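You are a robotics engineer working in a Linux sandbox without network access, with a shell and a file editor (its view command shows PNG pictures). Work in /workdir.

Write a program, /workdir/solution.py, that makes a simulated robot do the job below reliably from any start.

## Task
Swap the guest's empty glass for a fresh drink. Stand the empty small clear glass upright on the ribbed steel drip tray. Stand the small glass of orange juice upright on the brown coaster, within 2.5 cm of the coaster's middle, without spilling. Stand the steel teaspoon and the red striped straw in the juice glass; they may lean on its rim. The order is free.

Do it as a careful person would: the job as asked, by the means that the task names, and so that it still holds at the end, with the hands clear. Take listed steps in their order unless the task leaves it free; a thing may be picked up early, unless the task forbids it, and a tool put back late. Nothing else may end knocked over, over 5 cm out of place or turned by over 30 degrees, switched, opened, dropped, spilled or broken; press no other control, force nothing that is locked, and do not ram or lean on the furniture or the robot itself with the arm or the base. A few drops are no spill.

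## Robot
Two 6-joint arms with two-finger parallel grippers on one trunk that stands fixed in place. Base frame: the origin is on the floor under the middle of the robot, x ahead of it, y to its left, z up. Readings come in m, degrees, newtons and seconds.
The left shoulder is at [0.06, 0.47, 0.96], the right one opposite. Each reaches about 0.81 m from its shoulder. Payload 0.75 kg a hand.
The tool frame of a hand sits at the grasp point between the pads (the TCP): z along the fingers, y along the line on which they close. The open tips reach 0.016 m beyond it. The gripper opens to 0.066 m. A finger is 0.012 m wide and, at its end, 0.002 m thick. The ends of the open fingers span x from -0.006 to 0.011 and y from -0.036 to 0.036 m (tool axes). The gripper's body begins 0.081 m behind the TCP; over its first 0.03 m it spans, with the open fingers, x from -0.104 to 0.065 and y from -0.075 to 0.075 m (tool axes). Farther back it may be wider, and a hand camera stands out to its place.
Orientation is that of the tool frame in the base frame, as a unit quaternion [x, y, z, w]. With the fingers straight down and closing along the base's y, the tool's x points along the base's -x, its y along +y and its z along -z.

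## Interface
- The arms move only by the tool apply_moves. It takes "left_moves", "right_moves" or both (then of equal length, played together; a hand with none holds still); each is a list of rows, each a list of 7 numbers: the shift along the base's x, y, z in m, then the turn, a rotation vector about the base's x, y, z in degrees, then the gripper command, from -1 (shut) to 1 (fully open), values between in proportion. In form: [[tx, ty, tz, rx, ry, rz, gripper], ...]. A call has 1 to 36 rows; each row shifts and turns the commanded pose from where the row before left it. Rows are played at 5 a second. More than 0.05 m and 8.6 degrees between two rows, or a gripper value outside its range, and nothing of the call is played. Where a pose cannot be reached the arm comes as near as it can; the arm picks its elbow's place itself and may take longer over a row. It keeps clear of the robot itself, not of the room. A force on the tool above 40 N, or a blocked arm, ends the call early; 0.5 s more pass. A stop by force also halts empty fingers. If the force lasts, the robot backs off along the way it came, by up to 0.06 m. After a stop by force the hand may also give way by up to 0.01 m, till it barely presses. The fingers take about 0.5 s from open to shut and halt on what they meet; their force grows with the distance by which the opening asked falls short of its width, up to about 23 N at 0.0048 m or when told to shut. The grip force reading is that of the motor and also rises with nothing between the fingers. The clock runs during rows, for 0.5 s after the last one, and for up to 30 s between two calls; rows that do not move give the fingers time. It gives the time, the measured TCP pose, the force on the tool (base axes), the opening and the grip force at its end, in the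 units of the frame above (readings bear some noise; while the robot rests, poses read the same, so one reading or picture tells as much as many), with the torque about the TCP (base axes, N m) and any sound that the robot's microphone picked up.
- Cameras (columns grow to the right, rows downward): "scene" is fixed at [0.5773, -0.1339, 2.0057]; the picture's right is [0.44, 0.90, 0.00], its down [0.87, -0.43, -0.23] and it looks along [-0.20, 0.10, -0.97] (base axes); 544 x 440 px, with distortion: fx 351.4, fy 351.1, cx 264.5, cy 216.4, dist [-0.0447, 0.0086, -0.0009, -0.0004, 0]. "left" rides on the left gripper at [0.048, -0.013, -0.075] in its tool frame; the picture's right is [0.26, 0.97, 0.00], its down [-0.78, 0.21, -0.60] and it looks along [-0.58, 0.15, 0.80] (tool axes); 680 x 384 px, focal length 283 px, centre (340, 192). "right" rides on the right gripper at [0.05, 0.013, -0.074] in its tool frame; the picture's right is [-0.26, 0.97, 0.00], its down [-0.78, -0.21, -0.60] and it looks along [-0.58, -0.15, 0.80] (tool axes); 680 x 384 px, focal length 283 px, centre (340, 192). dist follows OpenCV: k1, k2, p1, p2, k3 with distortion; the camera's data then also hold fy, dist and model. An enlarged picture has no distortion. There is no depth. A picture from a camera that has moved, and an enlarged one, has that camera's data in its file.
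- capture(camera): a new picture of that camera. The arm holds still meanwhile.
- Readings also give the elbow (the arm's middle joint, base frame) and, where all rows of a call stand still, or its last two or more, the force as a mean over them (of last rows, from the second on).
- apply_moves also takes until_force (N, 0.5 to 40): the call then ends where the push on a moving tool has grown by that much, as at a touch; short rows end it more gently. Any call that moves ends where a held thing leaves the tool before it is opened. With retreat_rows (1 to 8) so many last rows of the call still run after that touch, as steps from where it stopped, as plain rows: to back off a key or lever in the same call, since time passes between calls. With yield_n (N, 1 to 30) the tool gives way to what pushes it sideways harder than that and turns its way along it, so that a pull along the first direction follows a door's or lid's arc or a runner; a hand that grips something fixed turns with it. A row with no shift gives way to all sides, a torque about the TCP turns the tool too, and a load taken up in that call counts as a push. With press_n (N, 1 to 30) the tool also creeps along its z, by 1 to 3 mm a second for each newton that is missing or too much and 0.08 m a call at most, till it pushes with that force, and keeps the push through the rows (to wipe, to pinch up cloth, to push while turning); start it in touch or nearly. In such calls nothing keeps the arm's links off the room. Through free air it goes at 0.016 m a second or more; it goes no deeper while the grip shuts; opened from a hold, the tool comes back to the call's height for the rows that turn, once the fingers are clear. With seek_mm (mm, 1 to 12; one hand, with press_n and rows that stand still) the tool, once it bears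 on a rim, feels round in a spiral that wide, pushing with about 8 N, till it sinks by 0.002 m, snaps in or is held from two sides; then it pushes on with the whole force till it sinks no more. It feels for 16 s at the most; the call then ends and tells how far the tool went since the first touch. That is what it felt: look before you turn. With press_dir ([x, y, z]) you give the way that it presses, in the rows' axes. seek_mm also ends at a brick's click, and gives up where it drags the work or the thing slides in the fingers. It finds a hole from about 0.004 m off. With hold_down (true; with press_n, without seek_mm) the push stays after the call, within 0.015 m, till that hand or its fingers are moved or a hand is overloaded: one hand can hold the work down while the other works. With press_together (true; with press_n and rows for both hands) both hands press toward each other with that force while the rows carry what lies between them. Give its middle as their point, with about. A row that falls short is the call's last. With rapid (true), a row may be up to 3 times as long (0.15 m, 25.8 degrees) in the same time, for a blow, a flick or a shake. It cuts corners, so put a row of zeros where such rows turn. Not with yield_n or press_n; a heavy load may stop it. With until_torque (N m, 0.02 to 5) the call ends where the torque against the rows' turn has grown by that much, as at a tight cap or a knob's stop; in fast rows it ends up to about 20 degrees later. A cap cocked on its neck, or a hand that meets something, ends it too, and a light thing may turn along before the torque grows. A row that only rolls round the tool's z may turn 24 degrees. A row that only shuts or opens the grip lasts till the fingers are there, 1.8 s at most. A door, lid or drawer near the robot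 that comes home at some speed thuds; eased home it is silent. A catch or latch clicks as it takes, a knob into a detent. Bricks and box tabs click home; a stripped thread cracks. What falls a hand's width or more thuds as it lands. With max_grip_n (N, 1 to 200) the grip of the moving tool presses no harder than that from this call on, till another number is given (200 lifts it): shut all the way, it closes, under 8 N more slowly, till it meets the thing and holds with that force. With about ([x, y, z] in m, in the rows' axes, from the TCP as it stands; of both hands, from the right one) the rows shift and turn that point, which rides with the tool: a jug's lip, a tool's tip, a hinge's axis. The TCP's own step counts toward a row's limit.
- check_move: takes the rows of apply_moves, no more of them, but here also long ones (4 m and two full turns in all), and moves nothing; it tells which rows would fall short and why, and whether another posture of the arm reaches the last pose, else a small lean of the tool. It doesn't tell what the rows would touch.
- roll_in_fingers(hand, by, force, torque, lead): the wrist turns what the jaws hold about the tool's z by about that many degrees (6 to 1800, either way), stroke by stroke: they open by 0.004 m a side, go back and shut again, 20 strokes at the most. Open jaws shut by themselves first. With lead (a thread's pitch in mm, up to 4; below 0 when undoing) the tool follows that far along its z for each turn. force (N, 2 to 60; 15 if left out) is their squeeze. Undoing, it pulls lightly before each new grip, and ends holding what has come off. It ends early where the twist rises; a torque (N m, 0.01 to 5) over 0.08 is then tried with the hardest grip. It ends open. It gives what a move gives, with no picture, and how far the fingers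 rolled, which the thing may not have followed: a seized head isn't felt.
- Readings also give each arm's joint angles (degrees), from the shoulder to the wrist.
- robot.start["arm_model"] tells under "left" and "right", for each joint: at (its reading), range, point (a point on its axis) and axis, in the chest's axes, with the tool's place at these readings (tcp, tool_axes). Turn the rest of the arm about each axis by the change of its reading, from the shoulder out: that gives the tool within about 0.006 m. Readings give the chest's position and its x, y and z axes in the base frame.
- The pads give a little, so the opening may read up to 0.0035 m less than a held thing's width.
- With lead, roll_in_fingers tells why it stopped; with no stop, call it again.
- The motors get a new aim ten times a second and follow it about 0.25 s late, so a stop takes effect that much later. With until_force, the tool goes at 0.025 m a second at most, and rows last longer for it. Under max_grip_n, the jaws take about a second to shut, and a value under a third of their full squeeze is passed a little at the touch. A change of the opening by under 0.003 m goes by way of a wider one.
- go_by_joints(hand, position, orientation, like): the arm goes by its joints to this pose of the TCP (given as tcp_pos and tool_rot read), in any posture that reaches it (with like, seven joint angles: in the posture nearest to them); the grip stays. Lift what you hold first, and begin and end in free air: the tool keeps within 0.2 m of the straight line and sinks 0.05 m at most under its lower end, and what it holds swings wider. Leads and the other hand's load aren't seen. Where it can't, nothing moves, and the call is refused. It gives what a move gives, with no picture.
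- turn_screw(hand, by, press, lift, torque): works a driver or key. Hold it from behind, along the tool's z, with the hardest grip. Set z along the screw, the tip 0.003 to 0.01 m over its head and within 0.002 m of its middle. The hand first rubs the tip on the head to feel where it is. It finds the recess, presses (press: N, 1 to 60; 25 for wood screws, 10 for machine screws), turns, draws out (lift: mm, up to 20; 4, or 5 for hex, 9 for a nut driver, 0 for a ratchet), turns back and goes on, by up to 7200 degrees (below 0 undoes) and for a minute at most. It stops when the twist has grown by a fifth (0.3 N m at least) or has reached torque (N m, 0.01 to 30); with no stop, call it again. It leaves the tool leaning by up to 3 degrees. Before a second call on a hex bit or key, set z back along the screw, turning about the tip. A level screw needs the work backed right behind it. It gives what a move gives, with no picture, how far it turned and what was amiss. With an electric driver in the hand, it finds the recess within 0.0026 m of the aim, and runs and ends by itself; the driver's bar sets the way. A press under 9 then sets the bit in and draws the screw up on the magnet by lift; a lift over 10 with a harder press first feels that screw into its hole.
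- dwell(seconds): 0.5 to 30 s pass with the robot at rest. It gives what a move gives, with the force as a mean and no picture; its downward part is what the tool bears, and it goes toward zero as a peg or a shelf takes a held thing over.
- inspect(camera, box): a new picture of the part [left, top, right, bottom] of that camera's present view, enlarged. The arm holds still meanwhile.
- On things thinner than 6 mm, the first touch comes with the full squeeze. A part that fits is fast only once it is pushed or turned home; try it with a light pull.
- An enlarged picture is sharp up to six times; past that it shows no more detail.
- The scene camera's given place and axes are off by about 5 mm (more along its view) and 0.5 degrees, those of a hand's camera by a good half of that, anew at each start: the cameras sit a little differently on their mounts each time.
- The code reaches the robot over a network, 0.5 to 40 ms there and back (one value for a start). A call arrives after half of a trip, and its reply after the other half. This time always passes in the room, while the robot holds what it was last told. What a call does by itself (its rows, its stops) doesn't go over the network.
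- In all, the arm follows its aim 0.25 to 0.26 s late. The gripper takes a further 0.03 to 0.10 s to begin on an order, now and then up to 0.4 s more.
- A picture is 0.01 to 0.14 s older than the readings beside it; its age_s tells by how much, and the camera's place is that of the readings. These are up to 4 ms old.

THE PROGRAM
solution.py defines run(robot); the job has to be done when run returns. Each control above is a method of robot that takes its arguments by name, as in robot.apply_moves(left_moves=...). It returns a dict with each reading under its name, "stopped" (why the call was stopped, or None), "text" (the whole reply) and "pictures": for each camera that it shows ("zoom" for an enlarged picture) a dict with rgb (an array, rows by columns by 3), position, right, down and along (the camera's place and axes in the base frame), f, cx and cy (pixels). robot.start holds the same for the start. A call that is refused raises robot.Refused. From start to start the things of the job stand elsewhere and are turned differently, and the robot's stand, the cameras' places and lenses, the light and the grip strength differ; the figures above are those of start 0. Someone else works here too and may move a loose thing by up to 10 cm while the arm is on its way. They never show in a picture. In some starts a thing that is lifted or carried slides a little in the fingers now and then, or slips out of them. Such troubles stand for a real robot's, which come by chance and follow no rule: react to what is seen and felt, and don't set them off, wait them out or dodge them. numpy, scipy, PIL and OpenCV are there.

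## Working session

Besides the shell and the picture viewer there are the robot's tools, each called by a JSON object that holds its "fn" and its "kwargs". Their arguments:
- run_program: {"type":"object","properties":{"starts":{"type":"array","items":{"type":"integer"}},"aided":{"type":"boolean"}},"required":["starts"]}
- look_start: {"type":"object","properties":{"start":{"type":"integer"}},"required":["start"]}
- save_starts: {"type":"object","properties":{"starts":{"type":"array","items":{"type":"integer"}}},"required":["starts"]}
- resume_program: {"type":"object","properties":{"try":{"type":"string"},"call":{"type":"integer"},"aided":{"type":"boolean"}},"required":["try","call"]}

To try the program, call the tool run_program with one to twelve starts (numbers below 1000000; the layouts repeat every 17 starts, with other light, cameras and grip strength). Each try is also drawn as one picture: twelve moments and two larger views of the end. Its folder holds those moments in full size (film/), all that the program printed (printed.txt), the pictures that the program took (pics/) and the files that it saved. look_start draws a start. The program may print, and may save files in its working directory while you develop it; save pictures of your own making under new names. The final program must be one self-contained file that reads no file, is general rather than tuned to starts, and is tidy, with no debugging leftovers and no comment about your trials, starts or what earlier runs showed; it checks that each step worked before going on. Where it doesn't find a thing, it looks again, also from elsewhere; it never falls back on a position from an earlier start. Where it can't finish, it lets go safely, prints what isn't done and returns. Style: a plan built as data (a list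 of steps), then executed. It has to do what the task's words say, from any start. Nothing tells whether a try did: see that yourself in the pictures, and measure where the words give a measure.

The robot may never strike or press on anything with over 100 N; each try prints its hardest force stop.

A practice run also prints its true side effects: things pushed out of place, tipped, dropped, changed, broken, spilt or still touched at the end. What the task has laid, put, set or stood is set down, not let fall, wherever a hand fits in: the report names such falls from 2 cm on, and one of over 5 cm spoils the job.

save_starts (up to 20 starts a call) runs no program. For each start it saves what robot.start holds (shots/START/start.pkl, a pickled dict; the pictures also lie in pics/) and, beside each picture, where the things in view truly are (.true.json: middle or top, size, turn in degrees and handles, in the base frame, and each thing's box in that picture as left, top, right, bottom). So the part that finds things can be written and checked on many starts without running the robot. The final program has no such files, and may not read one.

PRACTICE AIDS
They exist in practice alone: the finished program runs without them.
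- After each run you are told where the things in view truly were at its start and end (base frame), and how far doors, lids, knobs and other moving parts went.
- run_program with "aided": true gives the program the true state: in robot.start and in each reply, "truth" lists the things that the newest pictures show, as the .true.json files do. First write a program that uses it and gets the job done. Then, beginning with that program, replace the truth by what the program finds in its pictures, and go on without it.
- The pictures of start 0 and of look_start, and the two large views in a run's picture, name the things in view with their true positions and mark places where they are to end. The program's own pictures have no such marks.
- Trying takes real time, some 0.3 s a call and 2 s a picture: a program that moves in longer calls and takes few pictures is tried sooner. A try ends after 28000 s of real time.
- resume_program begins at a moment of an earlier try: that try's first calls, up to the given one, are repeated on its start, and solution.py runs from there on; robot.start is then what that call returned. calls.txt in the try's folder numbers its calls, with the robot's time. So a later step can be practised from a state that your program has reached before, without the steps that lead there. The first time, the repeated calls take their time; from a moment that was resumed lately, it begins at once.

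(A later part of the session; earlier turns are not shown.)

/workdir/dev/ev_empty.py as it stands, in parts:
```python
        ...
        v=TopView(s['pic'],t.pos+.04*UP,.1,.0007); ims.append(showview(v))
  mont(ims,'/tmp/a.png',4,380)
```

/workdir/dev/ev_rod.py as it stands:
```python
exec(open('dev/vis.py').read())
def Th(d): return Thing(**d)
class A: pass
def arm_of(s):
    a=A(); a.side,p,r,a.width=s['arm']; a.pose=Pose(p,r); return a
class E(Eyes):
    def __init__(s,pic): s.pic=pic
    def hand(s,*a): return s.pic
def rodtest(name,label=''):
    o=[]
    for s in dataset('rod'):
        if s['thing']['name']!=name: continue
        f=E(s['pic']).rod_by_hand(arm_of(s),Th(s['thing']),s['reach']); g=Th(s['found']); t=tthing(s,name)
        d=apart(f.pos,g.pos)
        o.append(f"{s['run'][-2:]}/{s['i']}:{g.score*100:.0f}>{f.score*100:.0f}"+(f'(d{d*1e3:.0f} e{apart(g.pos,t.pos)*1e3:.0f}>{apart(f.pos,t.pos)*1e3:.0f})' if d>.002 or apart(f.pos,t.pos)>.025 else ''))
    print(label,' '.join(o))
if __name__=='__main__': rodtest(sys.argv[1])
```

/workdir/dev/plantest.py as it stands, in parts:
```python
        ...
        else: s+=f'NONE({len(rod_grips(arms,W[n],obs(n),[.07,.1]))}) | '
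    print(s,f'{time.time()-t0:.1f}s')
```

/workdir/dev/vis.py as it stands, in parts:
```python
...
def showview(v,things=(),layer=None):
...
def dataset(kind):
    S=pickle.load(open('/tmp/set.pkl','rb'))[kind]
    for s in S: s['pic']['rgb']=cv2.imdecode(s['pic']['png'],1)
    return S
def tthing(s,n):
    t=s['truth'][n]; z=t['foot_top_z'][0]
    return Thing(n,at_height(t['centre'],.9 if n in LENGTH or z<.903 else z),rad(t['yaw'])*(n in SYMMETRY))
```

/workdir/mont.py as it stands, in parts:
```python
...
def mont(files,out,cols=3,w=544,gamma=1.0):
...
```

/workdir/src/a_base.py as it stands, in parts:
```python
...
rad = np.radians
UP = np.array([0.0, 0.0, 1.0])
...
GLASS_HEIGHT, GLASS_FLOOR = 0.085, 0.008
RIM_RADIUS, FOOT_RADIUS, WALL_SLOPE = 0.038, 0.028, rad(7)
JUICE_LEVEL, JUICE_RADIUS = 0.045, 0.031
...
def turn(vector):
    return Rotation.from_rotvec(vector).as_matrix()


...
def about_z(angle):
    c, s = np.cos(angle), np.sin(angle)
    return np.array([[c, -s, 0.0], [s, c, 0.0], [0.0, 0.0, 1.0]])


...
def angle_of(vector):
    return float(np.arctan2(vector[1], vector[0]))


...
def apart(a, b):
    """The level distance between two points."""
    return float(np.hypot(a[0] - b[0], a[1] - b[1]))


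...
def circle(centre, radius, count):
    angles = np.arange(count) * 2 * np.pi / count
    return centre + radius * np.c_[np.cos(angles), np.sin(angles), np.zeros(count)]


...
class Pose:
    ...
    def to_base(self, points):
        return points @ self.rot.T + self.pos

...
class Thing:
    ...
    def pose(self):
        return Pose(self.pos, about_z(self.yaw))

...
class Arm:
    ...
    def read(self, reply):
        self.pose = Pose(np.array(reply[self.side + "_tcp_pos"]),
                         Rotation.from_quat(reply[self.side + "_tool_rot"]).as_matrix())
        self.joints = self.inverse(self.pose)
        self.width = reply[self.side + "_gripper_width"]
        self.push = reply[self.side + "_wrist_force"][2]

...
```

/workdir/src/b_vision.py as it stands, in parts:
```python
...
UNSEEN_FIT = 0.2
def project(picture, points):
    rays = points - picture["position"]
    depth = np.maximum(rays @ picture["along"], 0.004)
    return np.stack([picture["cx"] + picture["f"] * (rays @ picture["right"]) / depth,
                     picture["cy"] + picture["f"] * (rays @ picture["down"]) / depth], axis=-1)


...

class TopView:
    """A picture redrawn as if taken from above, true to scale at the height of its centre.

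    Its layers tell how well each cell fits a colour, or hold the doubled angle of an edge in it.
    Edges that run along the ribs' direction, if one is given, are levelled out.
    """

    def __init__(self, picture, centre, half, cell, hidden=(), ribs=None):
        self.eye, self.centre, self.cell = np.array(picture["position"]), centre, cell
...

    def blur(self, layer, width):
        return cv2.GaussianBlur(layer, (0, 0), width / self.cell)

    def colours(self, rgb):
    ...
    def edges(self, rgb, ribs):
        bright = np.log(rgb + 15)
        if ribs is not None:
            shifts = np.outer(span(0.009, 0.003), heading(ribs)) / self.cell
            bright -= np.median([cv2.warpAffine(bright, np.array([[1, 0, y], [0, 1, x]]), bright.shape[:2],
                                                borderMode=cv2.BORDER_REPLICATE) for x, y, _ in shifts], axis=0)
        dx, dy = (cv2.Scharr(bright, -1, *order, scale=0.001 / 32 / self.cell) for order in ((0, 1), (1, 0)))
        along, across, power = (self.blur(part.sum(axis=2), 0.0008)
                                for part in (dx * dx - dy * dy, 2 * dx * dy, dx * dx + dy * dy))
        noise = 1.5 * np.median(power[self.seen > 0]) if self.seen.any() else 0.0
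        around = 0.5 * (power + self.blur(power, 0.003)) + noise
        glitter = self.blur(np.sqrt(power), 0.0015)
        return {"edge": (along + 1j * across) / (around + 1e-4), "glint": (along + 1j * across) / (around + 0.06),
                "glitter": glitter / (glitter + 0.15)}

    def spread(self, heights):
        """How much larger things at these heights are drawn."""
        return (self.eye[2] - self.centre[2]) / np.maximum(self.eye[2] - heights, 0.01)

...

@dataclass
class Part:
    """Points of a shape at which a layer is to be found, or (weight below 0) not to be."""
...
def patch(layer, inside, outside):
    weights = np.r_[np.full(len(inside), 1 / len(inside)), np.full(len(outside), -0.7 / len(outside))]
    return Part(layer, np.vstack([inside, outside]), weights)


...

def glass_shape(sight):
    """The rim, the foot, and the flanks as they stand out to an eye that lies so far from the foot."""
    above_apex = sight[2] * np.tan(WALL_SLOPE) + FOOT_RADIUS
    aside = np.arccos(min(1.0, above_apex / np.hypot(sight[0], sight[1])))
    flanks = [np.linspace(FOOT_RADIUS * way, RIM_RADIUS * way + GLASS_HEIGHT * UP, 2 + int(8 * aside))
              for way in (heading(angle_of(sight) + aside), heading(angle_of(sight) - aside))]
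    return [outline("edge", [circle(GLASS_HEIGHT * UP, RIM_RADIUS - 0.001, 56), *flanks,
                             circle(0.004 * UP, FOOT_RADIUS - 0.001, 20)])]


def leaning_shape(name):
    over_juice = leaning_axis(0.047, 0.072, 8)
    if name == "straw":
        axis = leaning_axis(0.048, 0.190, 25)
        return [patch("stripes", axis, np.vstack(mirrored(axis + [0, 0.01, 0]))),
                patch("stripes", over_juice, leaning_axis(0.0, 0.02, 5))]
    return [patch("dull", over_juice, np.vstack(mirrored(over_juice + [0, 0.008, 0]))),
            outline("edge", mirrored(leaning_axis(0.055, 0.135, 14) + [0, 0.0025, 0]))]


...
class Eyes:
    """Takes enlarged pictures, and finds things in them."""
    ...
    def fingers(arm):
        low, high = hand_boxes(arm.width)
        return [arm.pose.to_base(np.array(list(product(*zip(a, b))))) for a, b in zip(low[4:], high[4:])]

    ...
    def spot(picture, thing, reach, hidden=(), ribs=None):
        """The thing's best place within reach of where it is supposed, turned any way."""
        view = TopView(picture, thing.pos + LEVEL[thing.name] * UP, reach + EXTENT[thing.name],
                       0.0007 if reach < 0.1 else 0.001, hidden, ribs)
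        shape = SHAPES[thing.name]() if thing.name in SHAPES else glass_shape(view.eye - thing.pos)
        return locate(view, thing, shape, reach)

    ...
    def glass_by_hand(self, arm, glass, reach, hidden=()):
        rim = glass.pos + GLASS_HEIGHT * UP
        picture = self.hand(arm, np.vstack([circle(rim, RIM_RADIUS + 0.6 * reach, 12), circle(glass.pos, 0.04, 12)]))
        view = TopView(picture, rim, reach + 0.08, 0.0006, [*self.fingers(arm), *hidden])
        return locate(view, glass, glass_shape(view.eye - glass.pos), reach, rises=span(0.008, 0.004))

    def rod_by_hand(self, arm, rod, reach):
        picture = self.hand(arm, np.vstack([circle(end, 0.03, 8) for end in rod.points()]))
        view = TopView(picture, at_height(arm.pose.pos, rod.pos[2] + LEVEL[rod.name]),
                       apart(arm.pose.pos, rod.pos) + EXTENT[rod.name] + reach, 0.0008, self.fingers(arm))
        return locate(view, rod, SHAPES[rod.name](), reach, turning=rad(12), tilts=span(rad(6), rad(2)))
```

```bash
cd /workdir; python3 - <<'E'
p='/workdir/src/b_vision.py'; s=open(p).read()
s=s.replace('''        return {"edge": (along + 1j * across) / (around + 1e-4), "glint": (along + 1j * across) / (around + 0.06),
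                "glitter": glitter / (glitter + 0.15)}''','''        return {"edge": (along + 1j * across) / (around + 0.001), "glitter": glitter / (glitter + 0.15)}''')
s=s.replace('"glint"','"edge"')
s=s.replace('''                             circle(0.004 * UP, FOOT_RADIUS - 0.001, 20)])]''','''                             circle(0.004 * UP, FOOT_RADIUS - 0.001, 20)], [1, 1, 1, 2])]''')
open(p,'w').write(s)
E
sed -i "s/^for label,mask,shape in .*/for label,mask,shape in [('new',.001,glass_shape)]:/" dev/ev_empty2.py
cat > dev/ev_glass.py <<'E'
exec(open('dev/ev_rod.py').read().split("if __name__")[0])
def glasstest():
  for name in ('empty','juice'):
    o=[]
    for s in dataset('glass'):
        if s['thing']['name']!=name: continue
        f=E(s['pic']).glass_by_hand(arm_of(s),Th(s['thing']),s['reach']); g=Th(s['found']); t=tthing(s,name)
        d=apart(f.pos,g.pos)
        o.append(f"{s['run'][-2:]}/{s['i']}:{g.score*100:.0f}>{f.score*100:.0f}"+(f'(d{d*1e3:.0f} e{apart(g.pos,t.pos)*1e3:.0f}>{apart(f.pos,t.pos)*1e3:.0f})' if d>.002 or apart(f.pos,t.pos)>.025 else ''))
    print(name,' '.join(o))
if __name__=='__main__': glasstest()
E
export OMP_NUM_THREADS=1; (python3 dev/ev_spoon.py .001 & (python3 dev/ev_empty2.py; python3 dev/ev_glass.py); wait)
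```

```text
new
   ('coaster', False) 16 16 17 18 18 18 19
   ('coaster', True) 42 44 46 46 51 52 52 53 53 55 55 57
   ('counter', True) 71 73 74 78 78 79 81 85 85
   ('tray', False) 11 11 12 13 13 14 16 6 7 8 8 8
   ('tray', True) 24 32 33 34 38 39 41 43 45 45 54 62
empty 32/23:44>39 33/23:48>46 33/25:46>43 33/48:55>52(d2 e9>11) 34/23:56>51 35/23:51>45 35/25:46>41 35/48:28>28(d60 e28>86) 35/53:49>45 36/23:31>30(d6 e1>5) 36/25:39>36 37/23:48>44 37/49:53>54 38/23:51>46 38/25:39>36 38/46:43>39 38/48:39>34(d12 e2>14) 38/50:42>38 39/23:49>44 39/25:52>47 41/23:59>53 41/50:44>45(d9 e21>13) 41/52:49>47 41/57:43>37 41/59:45>40 42/23:47>44 42/25:46>42 42/47:51>46(d8 e6>5) 44/23:38>35 45/23:51>48 45/25:48>45(d11 e3>11) 45/27:50>46 45/53:55>50 45/55:58>55(d10 e3>10)
juice 32/46:69>60 33/66:57>49 34/43:56>50 35/73:55>47 36/46:41>35 37/71:53>45 38/72:51>45 39/46:43>38(d31 e10>41) 41/80:64>56 42/69:85>82 44/45:38>35(d36 e37>21) 44/49:39>35 44/51:40>37 44/62:37>32(d14 e35>47) 44/64:50>43 44/66:40>36(d0 e33>33) 44/79:40>35(d0 e37>37) 44/81:46>40 44/83:38>34(d14 e23>16) 44/92:39>37 44/101:40>40(d0 e56>56) 44/103:27>25(d0 e70>70) 44/107:39>36 44/115:39>39(d1 e52>53) 44/117:27>26(d0 e32>32) 44/119:36>36(d0 e44>44) 45/75:39>33
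.001 true 52 52u 58u 64 65u 67 68 69 70 71 71 72 72 73 74 75 75 76 77 77 77 78 80 81 83
    false [40, 37, 36, 34, 34, 34, 34, 34, 32, 32, 32, 32, 31, 31] [(40, '009_start36', 7), (37, '009_start33', 5), (36, '009_start34', 9)]
```

```bash
cd /workdir; python3 - <<'E'
p='/workdir/src/b_vision.py'; s=open(p).read()
s=s.replace('''def glass_shape(sight):''','''def glass_shape(sight, foot_weight):''').replace('20)], [1, 1, 1, 2])]','20)], [1, 1, 1, foot_weight])]')
s=s.replace('glass_shape(view.eye - thing.pos)','glass_shape(view.eye - thing.pos, 2)').replace('glass_shape(view.eye - glass.pos)','glass_shape(view.eye - glass.pos, 1)')
open(p,'w').write(s)
E
cat > /tmp/v.py <<'E'
import sys; a=sys.argv[1:]
exec(open('dev/ev_rod.py').read().split("if __name__")[0])
ims=[]
for s in dataset('glass'):
    k=f"{s['run'][-2:]}/{s['i']}"
    if k not in a: continue
    arm=arm_of(s); g=Th(s['thing']); f=E(s['pic']).glass_by_hand(arm,g,s['reach'])
    im=bgr(s['pic'],.6)
    for P in glass_shape(np.array(s['pic']['position'])-f.pos,1):
        for u,v in project(s['pic'],f.pose.to_base(P.points)): cv2.circle(im,(int(u),int(v)),2,(0,255,0),-1)
    cv2.putText(im,f'{k} {f.score:.2f} r{(f.pos[2]-g.pos[2])*1e3:.0f} tilt{np.degrees(np.arccos(-arm.pose.rot[2,2])):.0f}',(5,25),0,.8,(255,255,255),2); ims.append(im)
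mont(ims,'/tmp/a.png',3,520)
E
python3 /tmp/v.py 35/48 38/48 45/25 45/55 41/50 36/23 39/46 36/46 45/75 44/45 44/62 44/64
```

```text
(no output)
```

View /tmp/a.png

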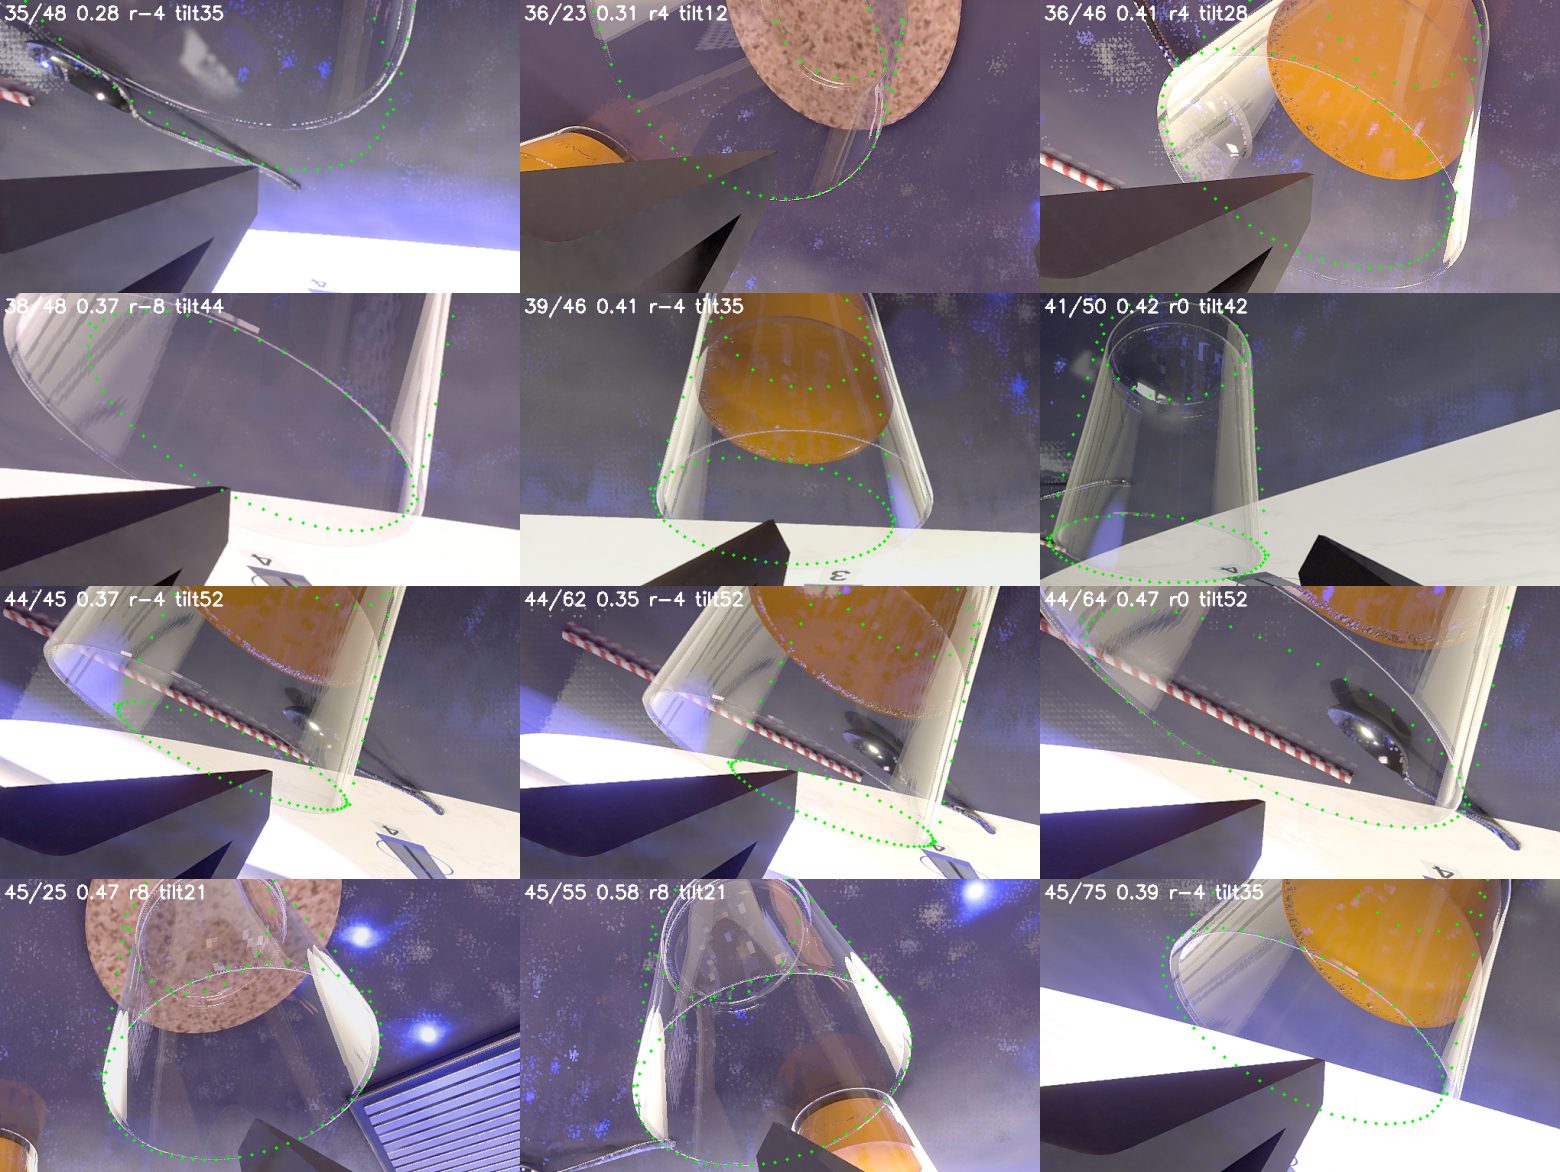

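```bash
cd /workdir; cp -r src /tmp/src_bak1; python3 - <<'E'
p='/workdir/src/b_vision.py'; s=open(p).read()
a=s.index('class TopView:'); b=s.index('    def blur(self')
s=s[:a]+'''def unhidden(picture, hidden):
    """1 for the pixels that lie outside the outlines of all these sets of points, else 0."""
    clear = np.ones(picture["rgb"].shape[:2], np.float32)
    for corners in hidden:
        cv2.fillConvexPoly(clear, cv2.convexHull(project(picture, corners).astype(np.int32)), 0)
    return clear


class View:
    """Layers that tell how well each cell of a picture fits a colour, or hold the doubled angle of an edge in it.

    Edges that run along the ribs' direction, if one is given, are levelled out.
    """

    def __init__(self, rgb, seen, cell, ribs=None):
        self.rgb, self.cell = rgb, cell
        self.seen = cv2.erode(seen, np.ones((5, 5)), borderValue=0)
        rgb = self.blur(rgb.astype(np.float32), 0.0004)
        self.layers = {name: layer * self.seen for name, layer in {**self.colours(rgb), **self.edges(rgb, ribs)}.items()}

'''+s[b:]
s=s.replace('''    def spread(self, heights):''','''
class TopView(View):
    """A picture redrawn as if taken from above, true to scale at the height of its centre."""

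    def __init__(self, picture, centre, half, cell, hidden=(), ribs=None):
        self.eye, self.centre, self.middle = np.array(picture["position"]), centre, int(half / cell)
        x, y = np.mgrid[-self.middle:self.middle + 1, -self.middle:self.middle + 1] * cell
        pixels = project(picture, centre + np.dstack([x, y, 0 * x])).astype(np.float32)
        super().__init__(cv2.remap(picture["rgb"], pixels, None, cv2.INTER_LINEAR, borderMode=cv2.BORDER_REPLICATE),
                         cv2.remap(unhidden(picture, hidden), pixels, None, cv2.INTER_NEAREST), cell, ribs)

    def spread(self, heights):''')
s=s.replace('''@dataclass
class Part:''','''class NearView(View):
    """A picture as it is, of a thing so near that its shape changes with every shift."""

    def __init__(self, picture, centre, hidden):
        self.picture, self.centre = picture, centre
        super().__init__(picture["rgb"], unhidden(picture, hidden),
                         np.linalg.norm(centre - picture["position"]) / picture["f"])

    def match(self, part, pose, guesses):
        """How well a part of a shape fits at the pose, changed by each guess: a shift, and a tilt about the centre."""
        turns = turn(np.pad(guesses[:, 3:], ((0, 0), (0, 1)))).transpose(0, 2, 1)

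        def pixels(points):
            return project(self.picture, (pose.to_base(points) - self.centre) @ turns + self.centre + guesses[:, None, :3])

        places, weights = pixels(part.points), part.weights
        if part.tangents is not None:
            ways = (pixels(part.points + 0.002 * part.tangents) - places) @ [1j, 1]
            weights = -weights * ways.conj() / ways
        columns, rows = np.rint(places).astype(int).clip(0, np.array(self.seen.shape[::-1]) - 1).T
        wanted = part.weights.clip(0)
        found = (weights * self.layers[part.layer][rows, columns].T).real.sum(axis=1)
        return np.maximum((found + UNSEEN_FIT * wanted @ (1 - self.seen[rows, columns])) / wanted.sum(), 0.01)

    def fit(self, thing, shape, reach):
        """The thing where its shape fits best: many guesses, of which the better ones are varied less and less."""
        dice, spread = np.random.default_rng(0), np.array([0.5 * reach, 0.5 * reach, 0.006, rad(3), rad(3)])
        guesses = spread * dice.standard_normal((12000, 5))
        for keep, step in ((400, 0.5), (200, 0.4), (100, 0.3), (50, 0.2), (20, 0.1), (1, 0.0)):
            scores = np.prod([self.match(part, thing.pose, guesses) for part in shape], axis=0) ** (1 / len(shape))
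            best = np.argsort(-scores * (1 - 0.012 * ((guesses / spread) ** 2).sum(axis=1)))[:keep]
            kept = guesses[best]
            varied = kept + step * np.array([0.006, 0.006, 0.004, rad(4), rad(4)]) * dice.standard_normal((12, keep, 5))
            guesses = np.vstack([kept, *varied])
        self.last = kept[0]
        return replace(thing, pos=thing.pos + kept[0, :3], score=float(scores[best[0]]))


@dataclass
class Part:''')
a=s.index('        view = TopView(picture, rim, reach + 0.08'); b=s.index('    def rod_by_hand')
s=s[:a]+'''        shape = glass_shape(picture["position"] - glass.pos, 1)
        if glass.name == "juice":
            shape = [*shape, *juice_from_aside(picture["position"] - glass.pos)]
        self.view = NearView(picture, rim, [*self.fingers(arm), *hidden]); self.shape = shape
        return self.view.fit(glass, shape, reach)

'''+s[b:]
s=s.replace('''def leaning_shape(name):''','''def juice_from_aside(sight):
    """The juice's surface, of which only the far edge stands out against something that is not orange."""
    far = circle(0 * UP, 1.0, 32)[np.r_[-8:9]] @ about_z(angle_of(-sight)).T
    top = JUICE_LEVEL * UP
    return [patch("orange", np.vstack([top + (JUICE_RADIUS - 0.003) * far, circle(top, 0.55 * JUICE_RADIUS, 8)]),
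                  top + (JUICE_RADIUS + 0.004) * far)]


def leaning_shape(name):''')
open(p,'w').write(s)
E
cat > dev/show_glass.py <<'E'
import sys; a=sys.argv[1:]
exec(open('dev/ev_rod.py').read().split("if __name__")[0])
ims=[]
for s in dataset('glass'):
    k=f"{s['run'][-2:]}/{s['i']}"
    if k not in a and a!=['all']: continue
    arm=arm_of(s); g=Th(s['thing']); e=E(s['pic']); t0=time.time(); f=e.glass_by_hand(arm,g,s['reach']); x=e.view.last
    t=tthing(s,g.name); o=Th(s['found'])
    print(k,g.name,f'{o.score:.2f}>{f.score:.2f} tilt{np.degrees(np.arccos(-arm.pose.rot[2,2])):.0f} old',((o.pos-t.pos)*1e3).round(),'new',((f.pos-t.pos)*1e3).round(),np.degrees(x[3:]).round(),f'{time.time()-t0:.1f}s')
    im=bgr(s['pic'],.6)
    for P in e.shape:
        pts=(g.pose.to_base(P.points)-e.view.centre)@turn(np.r_[x[3:],0]).T+e.view.centre+x[:3]
        for (u,v),w in zip(project(s['pic'],pts),P.weights): cv2.circle(im,(int(u),int(v)),2,(0,255,0) if w>0 else (0,0,255),-1)
    cv2.putText(im,f'{k} {f.score:.2f}',(5,25),0,.8,(255,255,255),2); ims.append(im)
if a!=['all']: mont(ims,'/tmp/a.png',3,520)
E
python3 dev/show_glass.py 35/48 38/48 45/25 45/55 41/50 36/23 39/46 36/46 45/75 44/45 44/62 44/64
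```

```text
35/48 empty 0.28>0.37 tilt35 old [27. -8. -4.] new [9. 2. 1.] [-4.  1.] 1.0s
36/23 empty 0.31>0.40 tilt12 old [0. 1. 4.] new [0. 0. 3.] [-0. -2.] 0.9s
36/46 juice 0.41>0.64 tilt28 old [-7. -8.  4.] new [-8. -6.  7.] [ 2. -4.] 1.2s
38/48 empty 0.39>0.52 tilt44 old [ 1. -2.  0.] new [ 11. -11. -12.] [2. 3.] 1.1s
39/46 juice 0.43>0.63 tilt35 old [9. 5. 0.] new [ 7. 10. -5.] [-6. -2.] 1.3s
41/50 empty 0.44>0.62 tilt42 old [-10.  19.   0.] new [-7. 12. -2.] [ 1. -2.] 1.0s
44/45 juice 0.38>0.33 tilt52 old [ 13. -35.  -4.] new [-39.  -9.  -2.] [-3.  1.] 1.1s
44/62 juice 0.37>0.34 tilt52 old [ 16. -31.   0.] new [-37. -14.  -5.] [-0. -0.] 0.9s
44/64 juice 0.50>0.37 tilt52 old [  2. -19.   0.] new [  1. -25.  -9.] [ 3. -1.] 0.9s
45/25 empty 0.48>0.59 tilt21 old [ 1. -3.  8.] new [ 2. -4.  7.] [ 4. -1.] 0.9s
45/55 empty 0.58>0.76 tilt21 old [ 0. -3.  8.] new [ 0. -4.  8.] [ 2. -2.] 0.7s
45/75 juice 0.39>0.59 tilt35 old [ 0. -9. -4.] new [ 2. -7. -6.] [ 4. -1.] 1.0s
```

View /tmp/a.png

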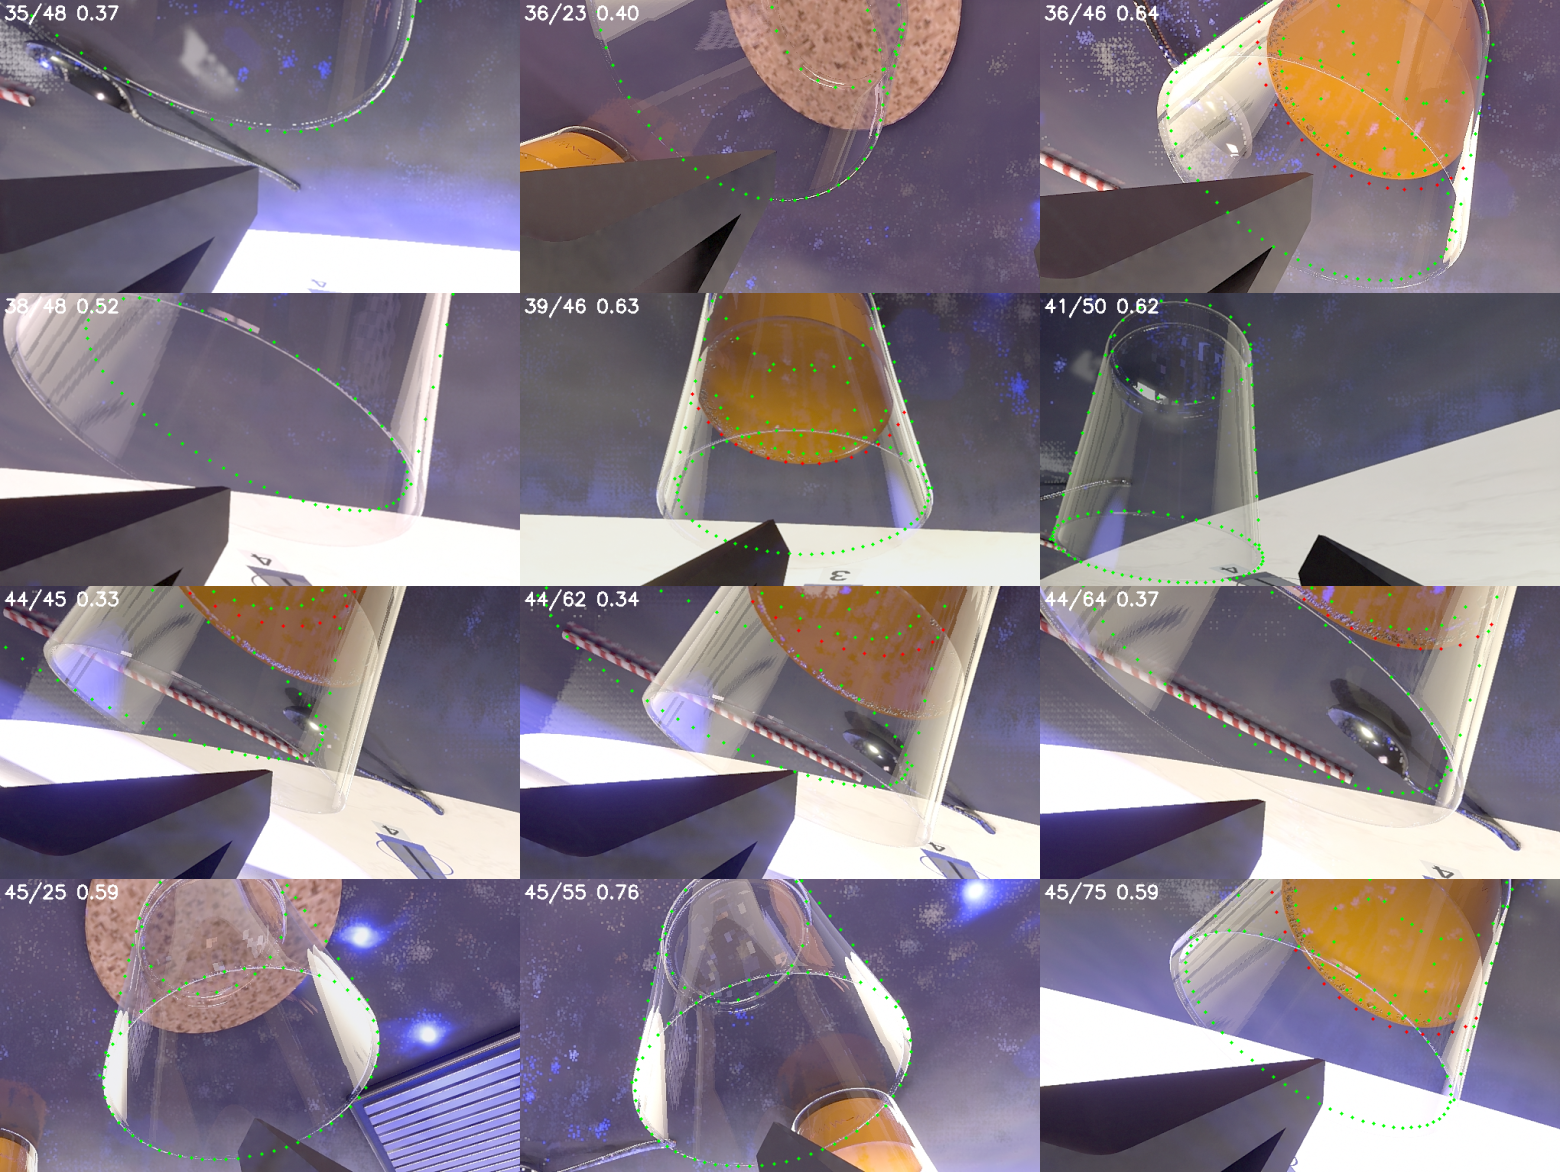

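```bash
cd /workdir; cp src/b_vision.py /tmp/bv.py; sed -i 's/0.5 \* reach, 0.006, rad(3), rad(3)\]/0.5 * reach, 0.012, rad(4), rad(4)]/; s/(12000, 5)/(100000, 5)/; s/((400, 0.5), (200, 0.4)/((2000,.6),(1000,.5),(400, 0.5), (200, 0.4)/; s/1 - 0.012 \*/1 - 0.003 */; s/RIM_RADIUS - 0.001, 56/RIM_RADIUS, 56/' src/b_vision.py; python3 dev/show_glass.py 35/48 38/48 45/25 45/55 41/50 36/23 39/46 36/46 45/75 44/45 44/62 44/64
```

```text
35/48 empty 0.28>0.42 tilt35 old [27. -8. -4.] new [24. -7. -6.] [-8. 17.] 8.8s
36/23 empty 0.31>0.58 tilt12 old [0. 1. 4.] new [ -5.  17. -37.] [ 2. -9.] 6.5s
36/46 juice 0.41>0.70 tilt28 old [-7. -8.  4.] new [-9. -4. 10.] [ 1. -2.] 9.7s
38/48 empty 0.39>0.54 tilt44 old [ 1. -2.  0.] new [ 21. -15. -19.] [4. 2.] 9.1s
39/46 juice 0.43>0.66 tilt35 old [9. 5. 0.] new [ 8. 11. -5.] [-6. -1.] 9.4s
41/50 empty 0.44>0.61 tilt42 old [-10.  19.   0.] new [-6. 10. -2.] [ 2. -2.] 8.1s
44/45 juice 0.38>0.44 tilt52 old [ 13. -35.  -4.] new [-27. -15.   5.] [ 2. 18.] 10.3s
44/62 juice 0.37>0.41 tilt52 old [ 16. -31.   0.] new [-11. -34. -11.] [12.  9.] 10.1s
44/64 juice 0.50>0.42 tilt52 old [  2. -19.   0.] new [  8. -40.  -6.] [13. 12.] 9.9s
45/25 empty 0.48>0.61 tilt21 old [ 1. -3.  8.] new [ 4. -4.  5.] [ 3. -0.] 7.1s
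45/55 empty 0.58>0.79 tilt21 old [ 0. -3.  8.] new [ 2. -4.  6.] [ 2. -1.] 7.5s
45/75 juice 0.39>0.59 tilt35 old [ 0. -9. -4.] new [ 2. -7. -5.] [5. 0.] 9.5s
```

View /tmp/a.png

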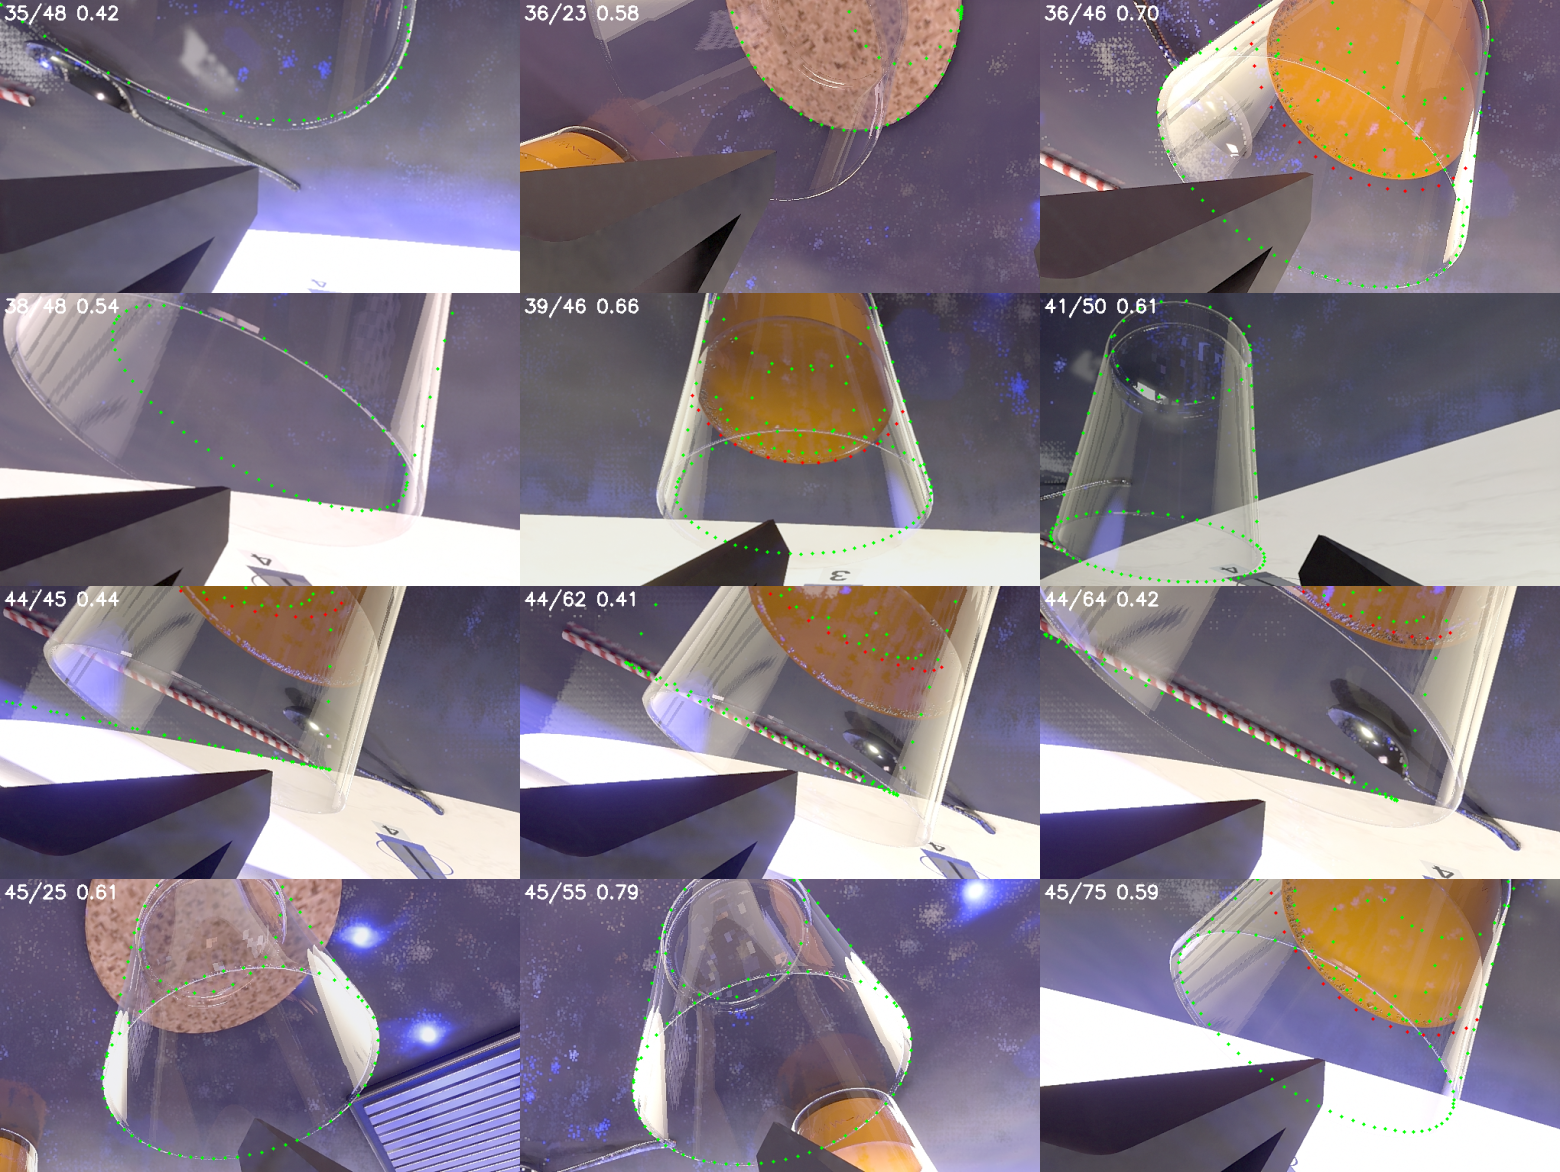

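```bash
cd /workdir; cp /tmp/bv.py src/b_vision.py; cat > /tmp/v.py <<'E'
import sys; a=sys.argv[1:]
exec(open('dev/ev_rod.py').read().split("if __name__")[0])
ims=[]
for s in dataset('glass'):
    k=f"{s['run'][-2:]}/{s['i']}"
    if k not in a: continue
    arm=arm_of(s); g=Th(s['thing']); p=s['pic']
    v=NearView(p,g.pos+GLASS_HEIGHT*UP,Eyes.fingers(arm)); print(k,p['rgb'].shape,p['f'],p['cx'],p['cy'],v.cell,p['position']-g.pos-GLASS_HEIGHT*UP)
    ims+=[bgr(p,1),showview(v,layer='edge')[::-1,::-1].copy()]
mont(ims,'/tmp/a.png',2,760)
E
python3 /tmp/v.py 38/48 44/45 39/46
```

```text
38/48 (384, 680, 3) 701.0 541.9 475.7 0.0002024518967031245 [-0.1082  0.0759  0.0517]
39/46 (384, 680, 3) 567.6 519.5 385.1 0.00025313446380647995 [-0.1289 -0.0092  0.0628]
44/45 (384, 680, 3) 639.1 554.6 433.7 0.00022634389917607124 [-0.1007  0.0973  0.0363]
```

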